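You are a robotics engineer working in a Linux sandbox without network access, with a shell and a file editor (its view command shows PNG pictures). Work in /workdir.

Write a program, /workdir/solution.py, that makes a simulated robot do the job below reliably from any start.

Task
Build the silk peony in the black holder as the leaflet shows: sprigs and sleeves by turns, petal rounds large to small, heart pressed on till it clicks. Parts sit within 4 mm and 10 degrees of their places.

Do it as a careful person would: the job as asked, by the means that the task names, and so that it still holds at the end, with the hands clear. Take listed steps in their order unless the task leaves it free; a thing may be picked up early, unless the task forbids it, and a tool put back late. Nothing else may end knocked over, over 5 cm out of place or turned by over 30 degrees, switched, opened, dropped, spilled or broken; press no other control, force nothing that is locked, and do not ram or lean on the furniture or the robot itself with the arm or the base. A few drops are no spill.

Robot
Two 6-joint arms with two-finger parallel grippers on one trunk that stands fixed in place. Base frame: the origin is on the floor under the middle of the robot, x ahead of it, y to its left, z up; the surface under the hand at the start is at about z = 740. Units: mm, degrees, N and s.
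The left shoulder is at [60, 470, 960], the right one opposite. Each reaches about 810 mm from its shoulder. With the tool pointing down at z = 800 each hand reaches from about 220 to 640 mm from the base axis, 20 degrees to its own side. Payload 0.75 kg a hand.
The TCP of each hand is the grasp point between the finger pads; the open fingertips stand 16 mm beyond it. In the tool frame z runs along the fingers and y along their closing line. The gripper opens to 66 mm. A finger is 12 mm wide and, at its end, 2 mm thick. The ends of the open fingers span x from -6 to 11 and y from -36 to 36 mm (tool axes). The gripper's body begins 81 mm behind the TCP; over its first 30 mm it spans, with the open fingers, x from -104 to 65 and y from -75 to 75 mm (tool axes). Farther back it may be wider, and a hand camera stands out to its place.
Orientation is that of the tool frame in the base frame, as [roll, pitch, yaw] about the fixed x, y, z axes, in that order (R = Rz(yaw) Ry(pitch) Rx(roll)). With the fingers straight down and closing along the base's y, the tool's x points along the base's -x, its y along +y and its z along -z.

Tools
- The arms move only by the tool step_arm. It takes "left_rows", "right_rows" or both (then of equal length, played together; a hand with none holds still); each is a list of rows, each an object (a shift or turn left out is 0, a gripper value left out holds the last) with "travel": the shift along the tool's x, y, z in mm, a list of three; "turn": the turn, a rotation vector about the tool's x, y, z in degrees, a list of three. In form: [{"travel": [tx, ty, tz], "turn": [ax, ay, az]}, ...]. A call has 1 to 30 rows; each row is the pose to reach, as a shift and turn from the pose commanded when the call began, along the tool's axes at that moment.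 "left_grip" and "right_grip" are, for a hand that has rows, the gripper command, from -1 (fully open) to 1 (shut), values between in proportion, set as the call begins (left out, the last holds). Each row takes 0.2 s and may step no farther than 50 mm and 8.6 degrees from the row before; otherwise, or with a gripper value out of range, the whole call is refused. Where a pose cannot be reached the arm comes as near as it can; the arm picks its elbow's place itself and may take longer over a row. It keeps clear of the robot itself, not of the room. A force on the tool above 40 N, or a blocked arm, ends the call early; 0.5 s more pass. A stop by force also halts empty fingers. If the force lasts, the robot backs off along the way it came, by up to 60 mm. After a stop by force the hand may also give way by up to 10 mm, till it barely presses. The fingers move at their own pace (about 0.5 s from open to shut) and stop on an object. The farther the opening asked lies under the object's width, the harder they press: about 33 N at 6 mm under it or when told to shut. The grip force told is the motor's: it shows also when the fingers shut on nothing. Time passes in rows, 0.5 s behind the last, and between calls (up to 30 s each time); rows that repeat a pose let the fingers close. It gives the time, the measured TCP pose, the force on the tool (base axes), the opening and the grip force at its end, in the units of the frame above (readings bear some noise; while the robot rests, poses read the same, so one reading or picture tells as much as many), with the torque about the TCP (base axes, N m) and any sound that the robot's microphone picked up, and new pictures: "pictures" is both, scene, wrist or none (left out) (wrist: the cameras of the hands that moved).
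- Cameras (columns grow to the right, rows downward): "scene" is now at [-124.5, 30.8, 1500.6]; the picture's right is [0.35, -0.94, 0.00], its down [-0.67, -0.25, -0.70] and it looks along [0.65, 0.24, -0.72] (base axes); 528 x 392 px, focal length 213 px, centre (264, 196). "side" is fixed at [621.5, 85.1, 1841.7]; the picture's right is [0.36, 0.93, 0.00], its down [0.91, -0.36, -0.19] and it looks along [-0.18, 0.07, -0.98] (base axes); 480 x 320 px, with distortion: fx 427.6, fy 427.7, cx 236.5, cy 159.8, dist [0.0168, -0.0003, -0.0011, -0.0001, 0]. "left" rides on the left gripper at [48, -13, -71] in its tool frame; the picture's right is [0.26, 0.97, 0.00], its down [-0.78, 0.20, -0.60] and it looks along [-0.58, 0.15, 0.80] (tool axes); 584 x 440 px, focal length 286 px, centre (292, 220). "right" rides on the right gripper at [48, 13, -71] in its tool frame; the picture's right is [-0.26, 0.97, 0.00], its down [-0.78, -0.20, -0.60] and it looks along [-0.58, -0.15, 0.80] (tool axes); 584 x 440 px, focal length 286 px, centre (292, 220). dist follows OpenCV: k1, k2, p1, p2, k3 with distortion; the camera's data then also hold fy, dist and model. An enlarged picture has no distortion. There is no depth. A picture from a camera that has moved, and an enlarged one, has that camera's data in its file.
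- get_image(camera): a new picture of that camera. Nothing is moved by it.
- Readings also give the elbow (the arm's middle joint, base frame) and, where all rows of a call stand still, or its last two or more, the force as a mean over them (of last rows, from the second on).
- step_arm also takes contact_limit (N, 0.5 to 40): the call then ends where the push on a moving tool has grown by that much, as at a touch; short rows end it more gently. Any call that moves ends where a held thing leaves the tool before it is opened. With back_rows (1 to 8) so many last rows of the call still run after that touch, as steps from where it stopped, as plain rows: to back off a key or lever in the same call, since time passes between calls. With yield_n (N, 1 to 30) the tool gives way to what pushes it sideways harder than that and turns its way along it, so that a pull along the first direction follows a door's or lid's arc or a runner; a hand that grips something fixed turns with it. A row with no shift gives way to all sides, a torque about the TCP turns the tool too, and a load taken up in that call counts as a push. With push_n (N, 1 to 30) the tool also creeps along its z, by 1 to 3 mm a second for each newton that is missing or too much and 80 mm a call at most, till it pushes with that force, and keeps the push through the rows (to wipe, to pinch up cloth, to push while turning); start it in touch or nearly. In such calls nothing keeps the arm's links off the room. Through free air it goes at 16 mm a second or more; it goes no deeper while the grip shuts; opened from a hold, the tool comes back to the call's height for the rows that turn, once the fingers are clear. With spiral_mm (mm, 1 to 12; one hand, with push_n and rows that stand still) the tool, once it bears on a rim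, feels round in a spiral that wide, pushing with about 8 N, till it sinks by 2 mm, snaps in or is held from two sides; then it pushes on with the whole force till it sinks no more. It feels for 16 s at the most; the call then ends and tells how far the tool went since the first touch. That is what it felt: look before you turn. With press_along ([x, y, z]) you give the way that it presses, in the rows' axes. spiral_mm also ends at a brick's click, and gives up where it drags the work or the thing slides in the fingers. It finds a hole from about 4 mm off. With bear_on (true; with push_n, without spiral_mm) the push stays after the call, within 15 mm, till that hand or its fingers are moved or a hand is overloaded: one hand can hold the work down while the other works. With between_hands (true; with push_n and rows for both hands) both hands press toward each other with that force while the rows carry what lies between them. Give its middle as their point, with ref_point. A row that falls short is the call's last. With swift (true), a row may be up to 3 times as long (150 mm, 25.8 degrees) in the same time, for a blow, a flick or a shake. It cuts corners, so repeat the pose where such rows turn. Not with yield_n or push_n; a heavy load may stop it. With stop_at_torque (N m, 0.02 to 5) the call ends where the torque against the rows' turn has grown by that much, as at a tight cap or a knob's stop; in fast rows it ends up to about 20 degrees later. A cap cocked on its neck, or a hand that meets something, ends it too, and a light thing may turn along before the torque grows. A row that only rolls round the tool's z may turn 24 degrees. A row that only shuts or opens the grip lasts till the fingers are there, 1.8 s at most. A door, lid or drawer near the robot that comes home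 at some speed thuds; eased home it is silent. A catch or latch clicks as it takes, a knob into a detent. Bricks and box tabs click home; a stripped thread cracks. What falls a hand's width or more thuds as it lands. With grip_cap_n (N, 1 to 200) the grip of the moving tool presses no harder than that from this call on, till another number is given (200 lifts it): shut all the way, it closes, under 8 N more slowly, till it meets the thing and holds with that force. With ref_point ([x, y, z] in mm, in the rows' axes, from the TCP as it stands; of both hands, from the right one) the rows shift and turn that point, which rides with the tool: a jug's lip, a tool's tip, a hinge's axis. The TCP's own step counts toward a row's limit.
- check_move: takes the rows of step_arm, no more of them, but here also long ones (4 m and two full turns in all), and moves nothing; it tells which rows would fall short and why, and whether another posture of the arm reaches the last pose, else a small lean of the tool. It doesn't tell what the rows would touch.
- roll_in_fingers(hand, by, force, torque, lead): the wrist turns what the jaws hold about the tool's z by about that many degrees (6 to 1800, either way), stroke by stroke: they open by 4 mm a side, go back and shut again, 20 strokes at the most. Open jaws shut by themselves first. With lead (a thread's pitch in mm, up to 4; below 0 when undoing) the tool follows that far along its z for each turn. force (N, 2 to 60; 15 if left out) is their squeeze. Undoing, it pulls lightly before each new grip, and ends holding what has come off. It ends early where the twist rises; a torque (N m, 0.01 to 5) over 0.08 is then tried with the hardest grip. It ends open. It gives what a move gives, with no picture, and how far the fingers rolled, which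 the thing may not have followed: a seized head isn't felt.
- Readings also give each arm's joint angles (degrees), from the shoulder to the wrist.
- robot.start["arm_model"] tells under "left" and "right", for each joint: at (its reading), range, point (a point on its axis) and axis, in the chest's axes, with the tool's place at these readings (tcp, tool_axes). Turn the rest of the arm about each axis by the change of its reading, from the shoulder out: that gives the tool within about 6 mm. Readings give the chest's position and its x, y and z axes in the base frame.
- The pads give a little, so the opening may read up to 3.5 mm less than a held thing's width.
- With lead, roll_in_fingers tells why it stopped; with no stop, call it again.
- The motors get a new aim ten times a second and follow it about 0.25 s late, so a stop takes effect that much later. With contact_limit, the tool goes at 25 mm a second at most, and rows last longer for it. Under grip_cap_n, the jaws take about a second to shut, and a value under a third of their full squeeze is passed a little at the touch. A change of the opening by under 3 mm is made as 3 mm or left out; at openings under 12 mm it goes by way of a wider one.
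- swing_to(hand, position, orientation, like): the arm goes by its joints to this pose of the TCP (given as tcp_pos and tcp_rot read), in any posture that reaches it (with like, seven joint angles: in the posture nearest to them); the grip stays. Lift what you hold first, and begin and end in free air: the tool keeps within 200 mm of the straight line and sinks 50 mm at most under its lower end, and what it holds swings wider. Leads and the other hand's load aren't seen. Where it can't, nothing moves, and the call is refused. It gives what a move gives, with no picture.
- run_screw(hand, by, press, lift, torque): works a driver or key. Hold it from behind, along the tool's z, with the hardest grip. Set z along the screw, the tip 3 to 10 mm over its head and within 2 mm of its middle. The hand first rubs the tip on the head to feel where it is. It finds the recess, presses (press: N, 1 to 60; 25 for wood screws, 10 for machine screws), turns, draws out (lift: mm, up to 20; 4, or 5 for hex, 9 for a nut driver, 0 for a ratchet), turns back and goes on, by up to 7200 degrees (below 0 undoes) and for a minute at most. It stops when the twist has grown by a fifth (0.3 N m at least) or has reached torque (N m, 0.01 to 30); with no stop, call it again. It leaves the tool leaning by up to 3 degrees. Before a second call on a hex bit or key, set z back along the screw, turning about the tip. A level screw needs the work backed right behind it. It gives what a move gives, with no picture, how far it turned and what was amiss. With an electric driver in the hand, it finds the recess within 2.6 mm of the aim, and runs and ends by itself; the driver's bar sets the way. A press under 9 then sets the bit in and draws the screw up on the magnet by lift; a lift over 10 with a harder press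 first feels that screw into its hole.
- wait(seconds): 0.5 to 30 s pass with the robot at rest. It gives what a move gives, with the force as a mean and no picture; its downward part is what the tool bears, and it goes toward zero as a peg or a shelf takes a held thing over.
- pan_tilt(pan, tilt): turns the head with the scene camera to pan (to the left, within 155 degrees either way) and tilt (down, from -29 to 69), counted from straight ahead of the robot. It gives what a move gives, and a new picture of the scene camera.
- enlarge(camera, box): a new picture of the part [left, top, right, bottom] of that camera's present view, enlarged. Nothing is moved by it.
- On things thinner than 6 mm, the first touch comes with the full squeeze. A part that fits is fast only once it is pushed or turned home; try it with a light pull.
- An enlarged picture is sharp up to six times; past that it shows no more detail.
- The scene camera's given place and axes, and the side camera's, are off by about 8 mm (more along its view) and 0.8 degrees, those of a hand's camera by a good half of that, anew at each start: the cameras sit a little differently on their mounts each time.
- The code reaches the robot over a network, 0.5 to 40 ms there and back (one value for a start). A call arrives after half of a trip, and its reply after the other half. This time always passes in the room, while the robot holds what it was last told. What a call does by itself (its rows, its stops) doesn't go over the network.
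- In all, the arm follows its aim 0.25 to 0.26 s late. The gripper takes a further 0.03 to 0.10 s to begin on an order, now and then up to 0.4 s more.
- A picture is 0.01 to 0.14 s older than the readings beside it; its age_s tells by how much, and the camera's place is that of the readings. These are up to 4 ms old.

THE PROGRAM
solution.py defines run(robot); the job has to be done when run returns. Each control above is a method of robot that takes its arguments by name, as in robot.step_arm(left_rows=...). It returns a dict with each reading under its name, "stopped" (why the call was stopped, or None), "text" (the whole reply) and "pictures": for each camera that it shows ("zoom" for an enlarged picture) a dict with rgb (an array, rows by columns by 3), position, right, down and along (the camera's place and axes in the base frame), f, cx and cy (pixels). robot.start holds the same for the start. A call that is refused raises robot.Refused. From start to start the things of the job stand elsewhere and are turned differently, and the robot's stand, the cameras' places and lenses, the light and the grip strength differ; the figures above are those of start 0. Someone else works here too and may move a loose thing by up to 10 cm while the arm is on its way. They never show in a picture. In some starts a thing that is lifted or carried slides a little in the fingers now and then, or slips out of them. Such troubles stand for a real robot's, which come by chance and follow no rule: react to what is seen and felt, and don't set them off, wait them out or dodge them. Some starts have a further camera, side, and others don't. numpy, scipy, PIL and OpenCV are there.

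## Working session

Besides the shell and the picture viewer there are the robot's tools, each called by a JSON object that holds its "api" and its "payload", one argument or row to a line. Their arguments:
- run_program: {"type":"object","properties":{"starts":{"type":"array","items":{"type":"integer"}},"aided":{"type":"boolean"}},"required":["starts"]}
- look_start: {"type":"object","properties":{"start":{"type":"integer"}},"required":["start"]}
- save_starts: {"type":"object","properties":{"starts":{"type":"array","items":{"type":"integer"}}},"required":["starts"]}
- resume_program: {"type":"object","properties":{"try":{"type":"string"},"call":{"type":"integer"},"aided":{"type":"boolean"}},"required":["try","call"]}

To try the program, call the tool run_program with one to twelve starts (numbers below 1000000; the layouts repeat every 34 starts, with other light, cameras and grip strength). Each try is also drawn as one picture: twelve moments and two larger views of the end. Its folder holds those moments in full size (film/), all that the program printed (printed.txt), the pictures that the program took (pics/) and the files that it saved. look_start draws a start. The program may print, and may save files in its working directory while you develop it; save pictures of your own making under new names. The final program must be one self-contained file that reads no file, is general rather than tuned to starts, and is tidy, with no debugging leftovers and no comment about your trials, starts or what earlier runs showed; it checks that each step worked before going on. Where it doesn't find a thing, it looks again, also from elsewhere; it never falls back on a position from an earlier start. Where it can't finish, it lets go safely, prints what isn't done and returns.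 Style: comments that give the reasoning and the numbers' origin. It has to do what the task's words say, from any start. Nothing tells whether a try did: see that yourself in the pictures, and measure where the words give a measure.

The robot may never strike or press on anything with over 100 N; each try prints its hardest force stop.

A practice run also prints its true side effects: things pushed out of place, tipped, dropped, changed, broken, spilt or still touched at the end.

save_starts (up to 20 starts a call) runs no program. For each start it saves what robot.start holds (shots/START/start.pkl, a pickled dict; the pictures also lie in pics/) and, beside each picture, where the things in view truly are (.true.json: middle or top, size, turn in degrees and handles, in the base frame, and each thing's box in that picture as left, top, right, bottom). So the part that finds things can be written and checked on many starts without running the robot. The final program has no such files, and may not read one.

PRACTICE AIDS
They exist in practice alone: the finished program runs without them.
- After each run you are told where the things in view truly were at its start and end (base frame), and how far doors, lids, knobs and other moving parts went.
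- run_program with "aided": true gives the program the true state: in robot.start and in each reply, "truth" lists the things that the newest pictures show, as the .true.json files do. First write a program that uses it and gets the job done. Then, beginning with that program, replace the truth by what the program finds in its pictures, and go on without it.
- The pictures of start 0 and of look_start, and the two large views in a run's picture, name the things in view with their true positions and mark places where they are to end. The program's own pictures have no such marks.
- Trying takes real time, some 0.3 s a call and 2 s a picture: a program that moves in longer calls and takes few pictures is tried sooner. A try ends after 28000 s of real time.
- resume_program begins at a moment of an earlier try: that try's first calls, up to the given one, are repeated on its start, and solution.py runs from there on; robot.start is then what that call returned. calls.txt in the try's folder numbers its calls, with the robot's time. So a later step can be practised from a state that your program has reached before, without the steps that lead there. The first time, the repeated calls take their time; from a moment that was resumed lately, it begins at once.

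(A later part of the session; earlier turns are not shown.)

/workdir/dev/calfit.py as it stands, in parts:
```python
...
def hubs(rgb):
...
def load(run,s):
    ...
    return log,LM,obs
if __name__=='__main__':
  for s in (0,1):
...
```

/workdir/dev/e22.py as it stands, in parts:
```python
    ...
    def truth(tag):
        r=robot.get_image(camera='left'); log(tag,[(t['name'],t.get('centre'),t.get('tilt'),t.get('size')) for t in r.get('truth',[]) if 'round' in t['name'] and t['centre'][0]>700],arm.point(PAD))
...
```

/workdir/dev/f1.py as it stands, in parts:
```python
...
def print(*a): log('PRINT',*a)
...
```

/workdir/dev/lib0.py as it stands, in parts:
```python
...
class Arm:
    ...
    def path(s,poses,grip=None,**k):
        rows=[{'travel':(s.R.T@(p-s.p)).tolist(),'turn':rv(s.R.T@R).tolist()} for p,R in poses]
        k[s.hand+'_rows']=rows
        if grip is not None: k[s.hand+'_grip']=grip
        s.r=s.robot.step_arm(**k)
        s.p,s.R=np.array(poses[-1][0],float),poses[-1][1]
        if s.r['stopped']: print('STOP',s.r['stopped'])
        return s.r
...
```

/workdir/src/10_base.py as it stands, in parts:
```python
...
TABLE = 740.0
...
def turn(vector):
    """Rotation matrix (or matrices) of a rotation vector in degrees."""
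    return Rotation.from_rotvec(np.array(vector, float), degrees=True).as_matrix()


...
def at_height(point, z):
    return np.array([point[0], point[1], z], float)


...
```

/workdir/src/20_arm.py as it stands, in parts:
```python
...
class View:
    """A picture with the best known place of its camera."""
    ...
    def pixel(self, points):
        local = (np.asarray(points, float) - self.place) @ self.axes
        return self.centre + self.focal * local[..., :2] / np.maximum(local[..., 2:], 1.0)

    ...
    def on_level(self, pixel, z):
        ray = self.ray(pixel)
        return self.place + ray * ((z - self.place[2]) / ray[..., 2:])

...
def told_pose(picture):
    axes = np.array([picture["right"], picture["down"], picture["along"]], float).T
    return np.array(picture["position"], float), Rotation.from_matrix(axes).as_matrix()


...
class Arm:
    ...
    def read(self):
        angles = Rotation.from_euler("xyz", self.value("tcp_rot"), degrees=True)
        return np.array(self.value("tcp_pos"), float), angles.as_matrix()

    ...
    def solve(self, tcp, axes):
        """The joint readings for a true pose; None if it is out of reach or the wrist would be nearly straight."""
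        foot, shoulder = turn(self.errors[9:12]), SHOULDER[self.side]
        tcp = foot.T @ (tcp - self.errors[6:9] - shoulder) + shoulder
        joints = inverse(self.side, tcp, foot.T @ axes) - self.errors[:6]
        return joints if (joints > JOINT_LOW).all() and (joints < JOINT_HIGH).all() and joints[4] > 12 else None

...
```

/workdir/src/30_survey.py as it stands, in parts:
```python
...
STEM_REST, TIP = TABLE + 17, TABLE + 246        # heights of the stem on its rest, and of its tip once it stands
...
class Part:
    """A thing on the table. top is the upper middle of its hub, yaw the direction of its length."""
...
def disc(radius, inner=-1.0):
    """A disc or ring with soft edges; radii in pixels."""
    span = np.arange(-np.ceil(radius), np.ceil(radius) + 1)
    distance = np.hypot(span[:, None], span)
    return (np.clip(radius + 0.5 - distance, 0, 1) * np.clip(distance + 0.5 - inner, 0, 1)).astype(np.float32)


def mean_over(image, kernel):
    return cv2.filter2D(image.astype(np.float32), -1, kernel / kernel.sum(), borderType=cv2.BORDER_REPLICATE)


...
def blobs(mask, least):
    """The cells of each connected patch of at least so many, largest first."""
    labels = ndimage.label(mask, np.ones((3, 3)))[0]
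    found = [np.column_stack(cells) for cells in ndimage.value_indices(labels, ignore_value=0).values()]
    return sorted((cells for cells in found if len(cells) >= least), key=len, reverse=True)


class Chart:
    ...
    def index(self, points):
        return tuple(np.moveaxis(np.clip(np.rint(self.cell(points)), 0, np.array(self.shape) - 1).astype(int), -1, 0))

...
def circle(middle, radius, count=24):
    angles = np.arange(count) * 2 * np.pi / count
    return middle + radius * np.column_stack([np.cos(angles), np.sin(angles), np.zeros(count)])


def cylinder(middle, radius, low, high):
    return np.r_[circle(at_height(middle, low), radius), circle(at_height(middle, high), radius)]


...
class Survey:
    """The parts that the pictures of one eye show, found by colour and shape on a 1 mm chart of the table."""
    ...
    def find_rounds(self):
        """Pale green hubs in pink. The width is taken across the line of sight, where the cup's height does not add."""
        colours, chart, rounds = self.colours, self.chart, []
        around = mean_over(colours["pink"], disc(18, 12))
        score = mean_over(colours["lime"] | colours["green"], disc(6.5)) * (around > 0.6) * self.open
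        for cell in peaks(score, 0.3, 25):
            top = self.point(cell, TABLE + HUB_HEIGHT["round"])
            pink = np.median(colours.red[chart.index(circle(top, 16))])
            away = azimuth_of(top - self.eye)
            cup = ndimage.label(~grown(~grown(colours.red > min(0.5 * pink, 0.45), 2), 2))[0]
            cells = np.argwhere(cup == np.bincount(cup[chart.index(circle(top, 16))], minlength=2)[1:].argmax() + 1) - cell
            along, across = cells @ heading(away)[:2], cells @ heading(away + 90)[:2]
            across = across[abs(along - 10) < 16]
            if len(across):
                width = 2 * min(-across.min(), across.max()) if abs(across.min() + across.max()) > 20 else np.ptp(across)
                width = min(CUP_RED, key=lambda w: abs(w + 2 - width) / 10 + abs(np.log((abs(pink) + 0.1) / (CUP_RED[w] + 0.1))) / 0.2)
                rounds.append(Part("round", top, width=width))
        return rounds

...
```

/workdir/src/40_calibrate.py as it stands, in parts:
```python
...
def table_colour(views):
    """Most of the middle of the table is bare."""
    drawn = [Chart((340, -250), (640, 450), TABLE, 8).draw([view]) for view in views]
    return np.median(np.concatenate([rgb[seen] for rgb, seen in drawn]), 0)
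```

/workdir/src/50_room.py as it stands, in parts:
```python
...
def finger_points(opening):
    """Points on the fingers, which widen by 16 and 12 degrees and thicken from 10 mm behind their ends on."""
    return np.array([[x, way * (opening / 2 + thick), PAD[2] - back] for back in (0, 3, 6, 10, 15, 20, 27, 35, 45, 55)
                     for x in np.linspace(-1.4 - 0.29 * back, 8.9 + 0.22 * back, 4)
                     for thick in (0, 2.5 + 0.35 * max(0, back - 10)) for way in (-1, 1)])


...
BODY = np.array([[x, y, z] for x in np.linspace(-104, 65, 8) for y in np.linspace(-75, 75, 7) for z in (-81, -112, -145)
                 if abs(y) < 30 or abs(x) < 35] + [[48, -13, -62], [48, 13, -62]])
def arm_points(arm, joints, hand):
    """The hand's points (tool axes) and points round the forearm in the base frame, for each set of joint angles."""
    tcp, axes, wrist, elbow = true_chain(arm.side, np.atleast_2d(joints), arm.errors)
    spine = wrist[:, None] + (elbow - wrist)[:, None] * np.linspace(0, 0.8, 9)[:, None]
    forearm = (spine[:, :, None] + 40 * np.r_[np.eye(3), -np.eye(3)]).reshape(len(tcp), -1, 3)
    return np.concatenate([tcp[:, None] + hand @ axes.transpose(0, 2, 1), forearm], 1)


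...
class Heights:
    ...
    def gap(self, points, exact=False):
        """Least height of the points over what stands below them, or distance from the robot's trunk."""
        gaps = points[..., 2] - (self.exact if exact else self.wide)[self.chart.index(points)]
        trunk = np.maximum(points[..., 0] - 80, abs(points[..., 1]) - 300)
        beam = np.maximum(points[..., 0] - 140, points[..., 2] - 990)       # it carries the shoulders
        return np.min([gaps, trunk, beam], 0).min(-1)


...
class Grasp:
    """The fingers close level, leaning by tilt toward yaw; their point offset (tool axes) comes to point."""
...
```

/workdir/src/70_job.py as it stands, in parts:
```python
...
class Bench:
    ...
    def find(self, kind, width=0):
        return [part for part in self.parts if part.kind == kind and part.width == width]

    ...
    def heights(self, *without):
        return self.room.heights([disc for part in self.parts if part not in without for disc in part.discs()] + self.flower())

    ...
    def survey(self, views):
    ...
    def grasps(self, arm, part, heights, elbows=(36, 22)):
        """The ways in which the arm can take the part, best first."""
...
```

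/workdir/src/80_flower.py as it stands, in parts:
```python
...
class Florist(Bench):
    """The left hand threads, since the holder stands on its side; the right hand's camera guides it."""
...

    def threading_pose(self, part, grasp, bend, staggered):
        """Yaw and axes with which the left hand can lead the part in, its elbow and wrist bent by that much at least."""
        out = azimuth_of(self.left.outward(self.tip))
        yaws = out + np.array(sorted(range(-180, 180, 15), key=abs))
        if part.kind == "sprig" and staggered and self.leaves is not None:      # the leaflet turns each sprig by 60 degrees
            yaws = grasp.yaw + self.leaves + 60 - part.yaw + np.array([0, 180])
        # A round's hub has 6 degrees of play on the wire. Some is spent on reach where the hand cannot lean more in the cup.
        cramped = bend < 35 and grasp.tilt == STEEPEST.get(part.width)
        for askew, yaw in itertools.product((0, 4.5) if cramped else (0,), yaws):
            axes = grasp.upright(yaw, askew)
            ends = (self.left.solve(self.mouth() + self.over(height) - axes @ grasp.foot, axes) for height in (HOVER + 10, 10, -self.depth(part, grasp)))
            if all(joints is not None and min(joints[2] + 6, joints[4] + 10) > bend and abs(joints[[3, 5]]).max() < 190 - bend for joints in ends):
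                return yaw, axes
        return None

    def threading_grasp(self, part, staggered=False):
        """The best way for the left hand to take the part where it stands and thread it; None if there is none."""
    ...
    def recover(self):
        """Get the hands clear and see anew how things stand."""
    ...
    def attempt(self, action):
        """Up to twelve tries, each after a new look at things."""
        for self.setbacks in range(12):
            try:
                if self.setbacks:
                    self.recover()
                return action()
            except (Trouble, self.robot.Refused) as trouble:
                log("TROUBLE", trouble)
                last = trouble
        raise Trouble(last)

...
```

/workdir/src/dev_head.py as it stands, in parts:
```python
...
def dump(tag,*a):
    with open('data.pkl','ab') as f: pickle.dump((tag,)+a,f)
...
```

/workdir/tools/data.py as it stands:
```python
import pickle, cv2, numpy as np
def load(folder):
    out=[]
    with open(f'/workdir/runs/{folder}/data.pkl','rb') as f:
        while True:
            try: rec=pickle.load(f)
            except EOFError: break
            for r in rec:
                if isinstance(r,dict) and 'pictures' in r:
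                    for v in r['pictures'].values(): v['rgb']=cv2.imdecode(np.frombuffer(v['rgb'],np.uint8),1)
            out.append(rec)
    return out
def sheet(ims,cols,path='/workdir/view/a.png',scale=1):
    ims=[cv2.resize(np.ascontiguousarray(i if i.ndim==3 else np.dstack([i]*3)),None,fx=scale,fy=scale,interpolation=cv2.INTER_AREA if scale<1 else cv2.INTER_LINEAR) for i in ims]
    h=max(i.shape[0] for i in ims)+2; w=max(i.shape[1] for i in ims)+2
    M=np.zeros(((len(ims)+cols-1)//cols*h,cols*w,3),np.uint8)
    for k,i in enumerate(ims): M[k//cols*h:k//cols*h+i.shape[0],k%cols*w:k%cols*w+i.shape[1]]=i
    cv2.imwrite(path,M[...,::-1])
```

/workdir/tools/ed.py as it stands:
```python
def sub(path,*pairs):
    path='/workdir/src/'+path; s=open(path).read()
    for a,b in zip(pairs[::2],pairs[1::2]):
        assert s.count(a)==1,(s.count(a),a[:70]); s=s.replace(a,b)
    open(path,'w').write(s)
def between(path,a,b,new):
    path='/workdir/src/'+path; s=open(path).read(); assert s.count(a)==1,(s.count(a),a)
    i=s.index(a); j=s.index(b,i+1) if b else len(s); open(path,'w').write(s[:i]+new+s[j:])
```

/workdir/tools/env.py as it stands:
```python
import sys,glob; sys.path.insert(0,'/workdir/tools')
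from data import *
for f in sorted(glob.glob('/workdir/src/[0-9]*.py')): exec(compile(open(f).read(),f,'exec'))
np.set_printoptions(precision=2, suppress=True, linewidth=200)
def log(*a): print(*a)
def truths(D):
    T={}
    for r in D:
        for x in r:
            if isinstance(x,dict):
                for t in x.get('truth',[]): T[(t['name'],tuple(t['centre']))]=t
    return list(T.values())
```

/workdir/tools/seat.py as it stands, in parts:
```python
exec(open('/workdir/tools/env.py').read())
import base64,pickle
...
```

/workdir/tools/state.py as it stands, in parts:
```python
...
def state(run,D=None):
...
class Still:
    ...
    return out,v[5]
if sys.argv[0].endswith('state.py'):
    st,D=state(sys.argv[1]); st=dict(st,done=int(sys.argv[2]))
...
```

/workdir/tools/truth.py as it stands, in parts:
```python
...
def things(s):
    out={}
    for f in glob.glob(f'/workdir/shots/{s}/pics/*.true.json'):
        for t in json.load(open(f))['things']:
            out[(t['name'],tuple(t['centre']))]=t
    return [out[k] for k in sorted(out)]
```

View /workdir/view/a.png

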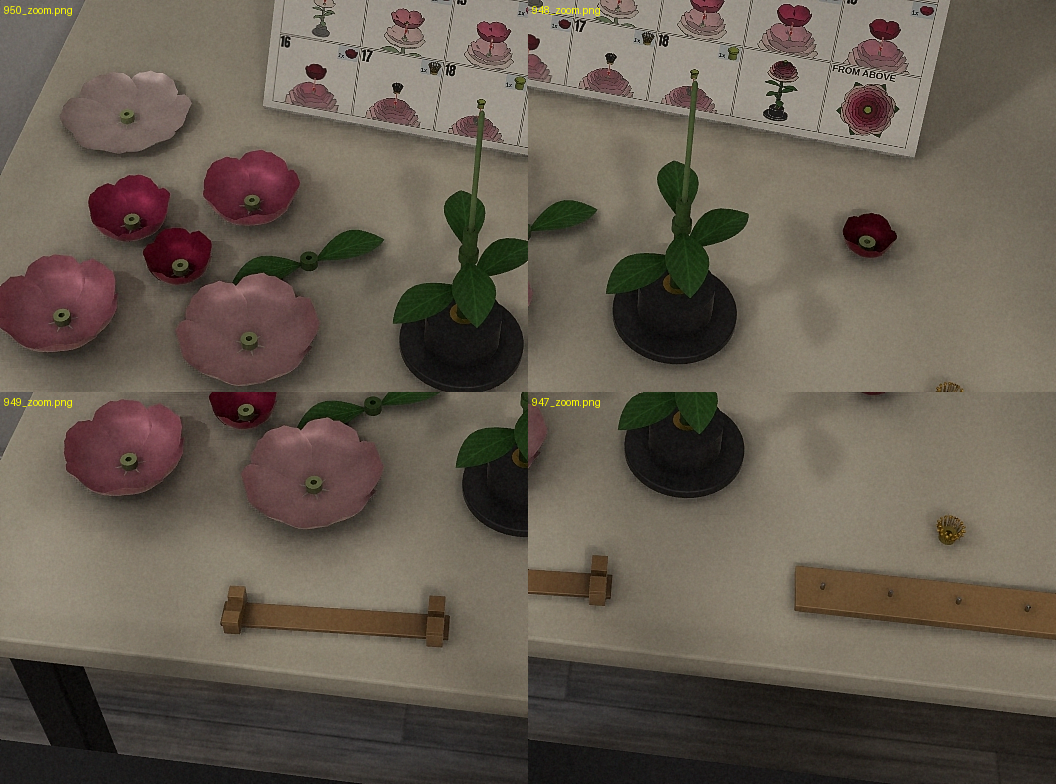

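```bash
cd /workdir && cat > /tmp/a320.py <<'E'
exec(open('/workdir/tools/state.py').read().split("if sys.argv[0]")[0])
import json,os
def log(*a): pass
def pic(n):
    d=json.load(open(f'/workdir/runs/093_start320/pics/{n}.json')); d['rgb']=cv2.imread(f'/workdir/runs/093_start320/pics/{n}.png')[...,::-1].copy(); return d
P=[pic(f'{n}_zoom') for n in range(945,953)]; told=told_pose(P[0])
start=pickle.load(open('/workdir/shots/14/start.pkl','rb'))
B=Florist(Still(start)); tiles=[View(p,*told) for p in P]; B.white=table_colour(tiles)
S=Survey(tiles,B.white); truth={122:(727,352),112:(468,183),98:(473,340),84:(625,211),70:(588,311),56:(540,256),42:(584,-143)}
R=[p for p in S.parts if p.width]; rays=[tiles[0].pixel(p.top) for p in R]
def f(v):
    V=View(P[0],told[0]+v[:3],turn(v[3:])@told[1]); return np.r_[np.ravel([V.on_level(px,747.5)[:2]-truth[p.width] for p,px in zip(R,rays)]),v/[8,8,8,.8,.8,.8]*0.5]
v=least_squares(f,np.zeros(6)).x; B.scene=told[0]+v[:3],turn(v[3:])@told[1]
B.done=5; B.tip=np.array([489,13,TIP]); B.ring=at_height(B.tip,780); B.parts=[Part('holder',B.ring)]
B.survey([View(p,*B.scene) for p in P])
if __name__=='__main__':
  print([(str(p),p.top.round().tolist(),round(p.yaw)) for p in B.parts])
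  p=B.find('sprig')[0]; H=B.heights(p); arm=B.left
  print('grasps',[(round(g.yaw),g.tilt) for g in itertools.islice(B.grasps(arm,p,H),12)],'threading',B.threading_grasp(p))
  print('fixed near',np.unique(B.room.fixed[B.room.chart.index(np.concatenate([circle(p.top,r) for r in (0,5,10,20,30)]))]))
  for skew in range(-40,41,10):
    row=[]
    for tilt in (0,10,18,24,30,37,43):
        g=Grasp(p,p.yaw-180+skew,tilt); j=arm.solve(g.tcp,g.axes)
        if j is None: row.append('   --      '); continue
        row.append('%4.1f/%4.0f/%2.0f'%(H.gap(g.tcp + finger_points(g.opening + 1) @ g.axes.T, exact=True),H.gap(arm_points(arm,j,BODY))[0],j[1]))
    print(round(p.yaw-180+skew),*row)
E
timeout 500 python3 -W ignore /tmp/a320.py 2>&1 | cut -c1-700
```

```text
[('112 mm petal round', [457.0, 179.0, 748.0], 0), ('42 mm petal round', [576.0, -145.0, 748.0], 0), ('122 mm petal round', [725.0, 353.0, 748.0], 0), ('98 mm petal round', [462.0, 335.0, 748.0], 0), ('56 mm petal round', [532.0, 253.0, 748.0], 0), ('70 mm petal round', [582.0, 310.0, 748.0], 0), ('84 mm petal round', [620.0, 209.0, 748.0], 0), ('112 mm petal round', [521.0, 201.0, 748.0], 0), ('sprig', [555.0, 151.0, 748.0], 120), ('stamen', [412.0, -197.0, 747.0], 0), ('heart', [331.0, -372.0, 756.0], 0), ('calyx', [393.0, -348.0, 752.0], 0), ('sleeve', [335.0, -427.0, 762.0], 0), ('holder', [489.0, 13.0, 780.0], 0)]
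grasps [] threading None
fixed near [740.]
-100 -19.5/ -14/66 -20.4/  -1/61 -21.1/  14/59 -21.3/  27/59 -21.3/  20/59 -21.3/  11/59 -21.3/   3/60
-90 -19.5/ -14/66 -20.4/  -1/60 -21.1/  14/57 -21.3/  22/56 -21.3/  20/55 -21.3/  11/55 -21.3/   3/56
-80 -19.5/ -14/66 -20.4/  -1/59 -21.1/  14/55 -21.3/  33/53 -21.3/  26/52 -21.3/  17/52 -19.6/   9/52
-70 -19.5/ -14/67 -20.4/   3/57 -21.1/  40/53 -21.3/  33/51 -21.3/  26/50 -19.3/  17/49 -17.8/   9/49
-60 -19.5/ -14/67 -20.4/ -10/57 -21.1/  40/52 -18.8/  33/49 -16.8/  26/48 -17.3/  17/47 -15.5/   9/47
-50 -19.5/ -14/67 -20.4/ -10/56 -21.1/  40/51 -18.8/  33/48 -19.0/  26/47 -17.3/  17/46 -17.8/   9/45
-40 -19.5/ -14/67 -20.4/ -14/56 -21.1/  -8/50 -21.3/  -8/48 -21.3/  26/46    --          --      
-30 -19.5/ -14/67 -20.4/ -14/56 -21.1/ -15/50 -21.3/ -18/48 -21.3/  -9/46    --          --      
-20 -19.5/ -14/67 -20.4/ -18/56 -21.1/ -23/51 -21.3/ -28/48 -21.3/ -21/46 -21.3/ -26/45    --      
```

```bash
cd /workdir && cat > /tmp/hub.py <<'E'
exec(open('/workdir/tools/env.py').read())
import json,os,pickle
def log(*a): pass
rows=[]
def sets(run):
    fs=sorted(glob.glob(f'{run}/pics/*_zoom.json'),key=lambda f:int(os.path.basename(f).split('_')[0]))
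    J=[(int(os.path.basename(f).split('_')[0]),f,json.load(open(f))) for f in fs]
    if len(J)<8: return []
    sig=lambda d:(round(d['cx']),round(d['cy']),round(d['f']))
    out=[J[k:k+8] for k in range(len(J)-7) if J[k+7][0]-J[k][0]==7 and all(x[2]['position'][0]<-50 for x in J[k:k+8]) and (k+8==len(J) or J[k+8][0]!=J[k+7][0]+1)]
    return out
for run in sys.argv[2:]:
    SS=sets(run); white=None
    if len(SS)>5: SS=[SS[0]]+SS[2:8:2]+[SS[-1]]
    for s in SS:
        V=[]
        for n,f,d in s:
            d=dict(d,rgb=cv2.imread(f[:-4]+'png')[...,::-1].copy()); V.append(View(d,*told_pose(d)))
        if white is None: white=table_colour(V)
        class Q(Survey):
            def find_sprigs(s): return []
            find_stem=find_small=find_holder=find_sprigs
        S=Q(V,white); c=S.colours; g=c['lime']|c['green']; lab=ndimage.label(g)[0]; area=np.bincount(lab.ravel())
        ring=mean_over(g,disc(18,12)); around=mean_over(c['pink'],disc(18,12))
        for p in S.parts:
            idx=S.chart.index(np.concatenate([circle(p.top,r,12) for r in (1,3,4.5)])); l=lab[idx]; l=np.bincount(l,minlength=2)[1:].argmax()+1
            i=S.chart.index(p.top)
            rows.append((os.path.basename(run),s[0][0],p.width,p.top[:2].round().tolist(),int(area[l]),round(float(ring[i]),2),round(float(around[i]),2),round(float(np.median(c.hue[idx]))),sum(q.width==p.width for q in S.parts)))
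pickle.dump(rows,open(sys.argv[1],'wb'))
E
export OMP_NUM_THREADS=1; (timeout 550 python3 -W ignore /tmp/hub.py /tmp/h1.pkl runs/093_* runs/092_* runs/087_* & timeout 550 python3 -W ignore /tmp/hub.py /tmp/h2.pkl runs/091_* runs/079_* runs/078_*; wait); python3 - <<'E'
import pickle,numpy as np
R=pickle.load(open('/tmp/h1.pkl','rb'))+pickle.load(open('/tmp/h2.pkl','rb')); print(len(R))
for k,name in ((4,'area'),(5,'ring green'),(6,'around'),(7,'hue')): print(name,np.percentile([r[k] for r in R],[0,1,5,50,95,99,100]))
for r in sorted(R,key=lambda r:-r[4])[:30]: print(r)
print(); 
for r in sorted([r for r in R if r[4]<400],key=lambda r:-r[5])[:8]: print(r)
E
```

```text
1222
area [   57.     111.21   130.     155.     579.    5784.4  11985.  ]
ring green [0.   0.   0.   0.   0.08 0.24 0.38]
around [0.59   0.61   0.8305 1.     1.     1.     1.    ]
hue [-133.   -128.37 -118.   -113.   -109.   -105.     -2.  ]
('079_start290', 822, 42, [482.0, 122.0], 11985, 0.35, 0.61, -132, 2)
('079_start290', 963, 42, [482.0, 122.0], 11984, 0.35, 0.61, -133, 2)
('079_start290', 850, 42, [482.0, 122.0], 11980, 0.35, 0.61, -133, 2)
('079_start290', 879, 42, [482.0, 122.0], 11979, 0.35, 0.61, -133, 2)
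('091_start307', 710, 42, [625.0, 227.0], 10755, 0.32, 0.6, -133, 2)
('078_start278', 731, 84, [563.0, 250.0], 10659, 0.17, 0.81, -113, 1)
('091_start313', 1040, 84, [515.0, 137.0], 6738, 0.38, 0.61, -111, 1)
('091_start313', 984, 84, [515.0, 137.0], 6737, 0.38, 0.61, -112, 1)
('091_start313', 1012, 84, [515.0, 137.0], 6734, 0.38, 0.61, -111, 1)
('091_start313', 1139, 84, [515.0, 137.0], 6731, 0.38, 0.61, -113, 1)
('079_start291', 1063, 112, [504.0, 162.0], 6010, 0.33, 0.61, -129, 1)
('079_start291', 1241, 112, [504.0, 162.0], 6008, 0.33, 0.61, -129, 1)
('079_start291', 1018, 112, [504.0, 162.0], 6007, 0.33, 0.61, -129, 1)
('093_start325', 427, 42, [525.0, 172.0], 4947, 0.09, 0.87, -120, 3)
('093_start325', 427, 42, [568.0, 185.0], 4947, 0.08, 0.71, -109, 3)
('078_start284', 315, 42, [594.0, 181.0], 4582, 0.07, 0.6, -84, 2)
('093_start320', 945, 112, [523.0, 206.0], 2460, 0.14, 0.62, -2, 2)
('091_start309', 231, 42, [609.0, 155.0], 1270, 0.09, 0.61, -115, 3)
('091_start308', 811, 112, [729.0, 34.0], 664, 0.17, 0.78, -110, 4)
('091_start308', 811, 112, [776.0, 36.0], 664, 0.08, 0.87, -116, 4)
('091_start308', 811, 112, [808.0, 36.0], 664, 0.07, 0.88, -112, 4)
('079_start291', 798, 122, [564.0, 188.0], 648, 0.13, 0.77, -113, 4)
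('079_start291', 798, 122, [615.0, 203.0], 648, 0.09, 0.82, -125, 4)
('079_start291', 798, 122, [639.0, 209.0], 648, 0.09, 0.63, -125, 4)
('079_start291', 798, 122, [588.0, 196.0], 648, 0.2, 0.7, -123, 4)
('079_start294', 1149, 98, [698.0, 181.0], 625, 0.17, 0.79, -108, 3)
('079_start294', 1149, 98, [763.0, 193.0], 625, 0.08, 0.88, -117, 3)
('079_start294', 1149, 98, [738.0, 188.0], 625, 0.08, 0.88, -111, 3)
('087_start304', 778, 122, [649.0, 4.0], 624, 0.14, 0.75, -113, 2)
('087_start304', 778, 122, [682.0, 3.0], 624, 0.1, 0.78, -125, 2)

('091_start309', 231, 42, [563.0, 162.0], 148, 0.12, 0.83, -113, 3)
('091_start308', 811, 112, [688.0, 103.0], 245, 0.07, 0.59, -133, 4)
('092_start313', 1275, 70, [673.0, 54.0], 399, 0.06, 0.85, -118, 1)
('092_start313', 1275, 70, [673.0, 54.0], 399, 0.06, 0.85, -118, 1)
('091_start314', 1223, 70, [688.0, 112.0], 359, 0.06, 0.9, -121, 1)
('093_start318', 223, 42, [522.0, 190.0], 134, 0.05, 0.92, -109, 2)
('079_start279', 819, 122, [586.0, 136.0], 227, 0.05, 0.68, -133, 5)
('091_start315', 1062, 70, [803.0, 236.0], 385, 0.04, 0.9, -116, 2)
```

```bash
cd /workdir && cp src/30_survey.py /tmp/old_survey.py && cat > /tmp/e.py <<'E'
exec(open('/workdir/tools/ed.py').read())
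sub('30_survey.py','''        around = mean_over(colours["pink"], disc(18, 12))
        score = mean_over(colours["lime"] | colours["green"], disc(6.5)) * (around > 0.6) * self.open
''','''        around, hubs = mean_over(colours["pink"], disc(18, 12)), colours["lime"] | colours["green"]
        for cells in blobs(self.green, 400):        # a hub covers 160 cells; the tip of a leaf between two cups is in pink, too
            hubs[tuple(cells.T)] = False
        score = mean_over(hubs, disc(6.5)) * (around > 0.6) * self.open
''')
sub('80_flower.py','''                if self.setbacks:
                    self.recover()
''','''                if self.setbacks:
                    print(f"Trying again, since {last}.")
                    self.recover()
''','''        """Up to twelve tries, each after a new look at things."""
''','''        """Up to twelve tries, each after a new look at things."""
        last = None
''')
E
python3 /tmp/e.py; cat > /tmp/hub2.py <<'E'
src=open('/tmp/hub.py').read(); exec(src.split('for run in sys.argv')[0])
G=dict(globals()); exec(open('/tmp/old_survey.py').read(),G); n=0
def only(C):
    class Q(C):
        def find_sprigs(s): return []
        find_stem=find_small=find_sprigs
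    return Q
Old,New=only(G['Survey']),only(Survey)
for run in sys.argv[1:]:
    SS=sets(run); white=None; flower=None
    if len(SS)>6: SS=[SS[0]]+SS[1:9:2]+[SS[-1]]
    for k,s in enumerate(SS):
        V=[]
        for _,f,d in s:
            d=dict(d,rgb=cv2.imread(f[:-4]+'png')[...,::-1].copy()); V.append(View(d,*told_pose(d)))
        if white is None: white=table_colour(V)
        a,b=Old(V,white,flower),New(V,white,flower); n+=1
        if k==0 and (h:=[p for p in a.parts if p.kind=='holder']): flower=cylinder(h[0].top,30,TABLE+45,TIP+10)
        A,Bb=([(p.width,*p.top[:2].round().astype(int).tolist()) for p in x.parts if p.width] for x in (a,b))
        same=lambda p,L:any(p[0]==q[0] and abs(p[1]-q[1])+abs(p[2]-q[2])<3 for q in L)
        gone,new=[p for p in A if not same(p,Bb)],[p for p in Bb if not same(p,A)]
        if gone or new: print(os.path.basename(run),s[0][0],'gone',gone,'new',new,'left',[p[0] for p in Bb])
print(n,'surveys')
E
export OMP_NUM_THREADS=1; (timeout 550 python3 -W ignore /tmp/hub2.py runs/093_* runs/092_* runs/087_* & timeout 550 python3 -W ignore /tmp/hub2.py runs/091_* runs/079_* runs/078_*; wait) | cut -c1-200
```

```text
093_start320 945 gone [(112, 523, 206)] new [] left [112, 42, 56, 122, 84, 98, 70]
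95 surveys
091_start307 710 gone [(42, 625, 227)] new [] left [56, 112, 98, 122, 70, 84, 42]
079_start290 787 gone [(42, 482, 122)] new [] left [122, 112, 98, 56, 84, 42]
079_start290 836 gone [(42, 482, 122)] new [] left [112, 122, 56, 98, 84, 42]
079_start290 864 gone [(42, 482, 122)] new [] left [122, 112, 56, 98, 84, 42]
079_start290 893 gone [(42, 482, 122)] new [] left [112, 122, 56, 84, 98, 42]
079_start290 963 gone [(42, 482, 122)] new [] left [112, 122, 56, 98, 84, 42]
079_start294 994 gone [(112, 618, 222)] new [] left [42, 56, 70, 84]
079_start294 1022 gone [(112, 618, 222)] new [] left [42, 56, 70, 84]
079_start294 1051 gone [(112, 618, 222)] new [] left [42, 56, 70, 84]
079_start294 1149 gone [(112, 618, 222)] new [] left [42, 56, 70, 84]
124 surveys
```

```bash
cd /workdir && timeout 300 python3 -W ignore /tmp/a320.py 2>&1 | head -2 | cut -c1-700
```

```text
[('112 mm petal round', [468.0, 183.0, 748.0], 0), ('42 mm petal round', [585.0, -143.0, 748.0], 0), ('122 mm petal round', [726.0, 352.0, 748.0], 0), ('56 mm petal round', [541.0, 256.0, 748.0], 0), ('98 mm petal round', [473.0, 339.0, 748.0], 0), ('84 mm petal round', [625.0, 211.0, 748.0], 0), ('70 mm petal round', [590.0, 312.0, 748.0], 0), ('sprig', [564.0, 152.0, 748.0], 120), ('stamen', [425.0, -196.0, 747.0], 0), ('heart', [345.0, -375.0, 756.0], 0), ('calyx', [406.0, -349.0, 752.0], 0), ('sleeve', [350.0, -430.0, 762.0], 0), ('holder', [489.0, 13.0, 780.0], 0)]
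grasps [(300, 18), (310, 18), (300, 24), (300, 10), (290, 18), (310, 24), (300, 30), (290, 24), (320, 24), (300, 34), (290, 10), (280, 18)] threading <__main__.Grasp object at 0x7f36d5cd8410>
```

```bash
cd /workdir && rm -rf backup/src_094 && cp -r src backup/src_094 && python3 tools/final.py && cp solution.py backup/final_094.py && python3 -m py_compile solution.py && sed -n '/    def attempt/,/    def give_up/p' solution.py
```

```text
unused run
1762 lines, widest 155
    def attempt(self, action):
        """Up to twelve tries, each after a new look at things."""
        last = None
        for self.setbacks in range(12):
            try:
                if self.setbacks:
                    print(f"Trying again, since {last}.")
                    self.recover()
                return action()
            except (Trouble, self.robot.Refused) as trouble:
                last = trouble
        raise Trouble(last)

    def give_up(self):
```

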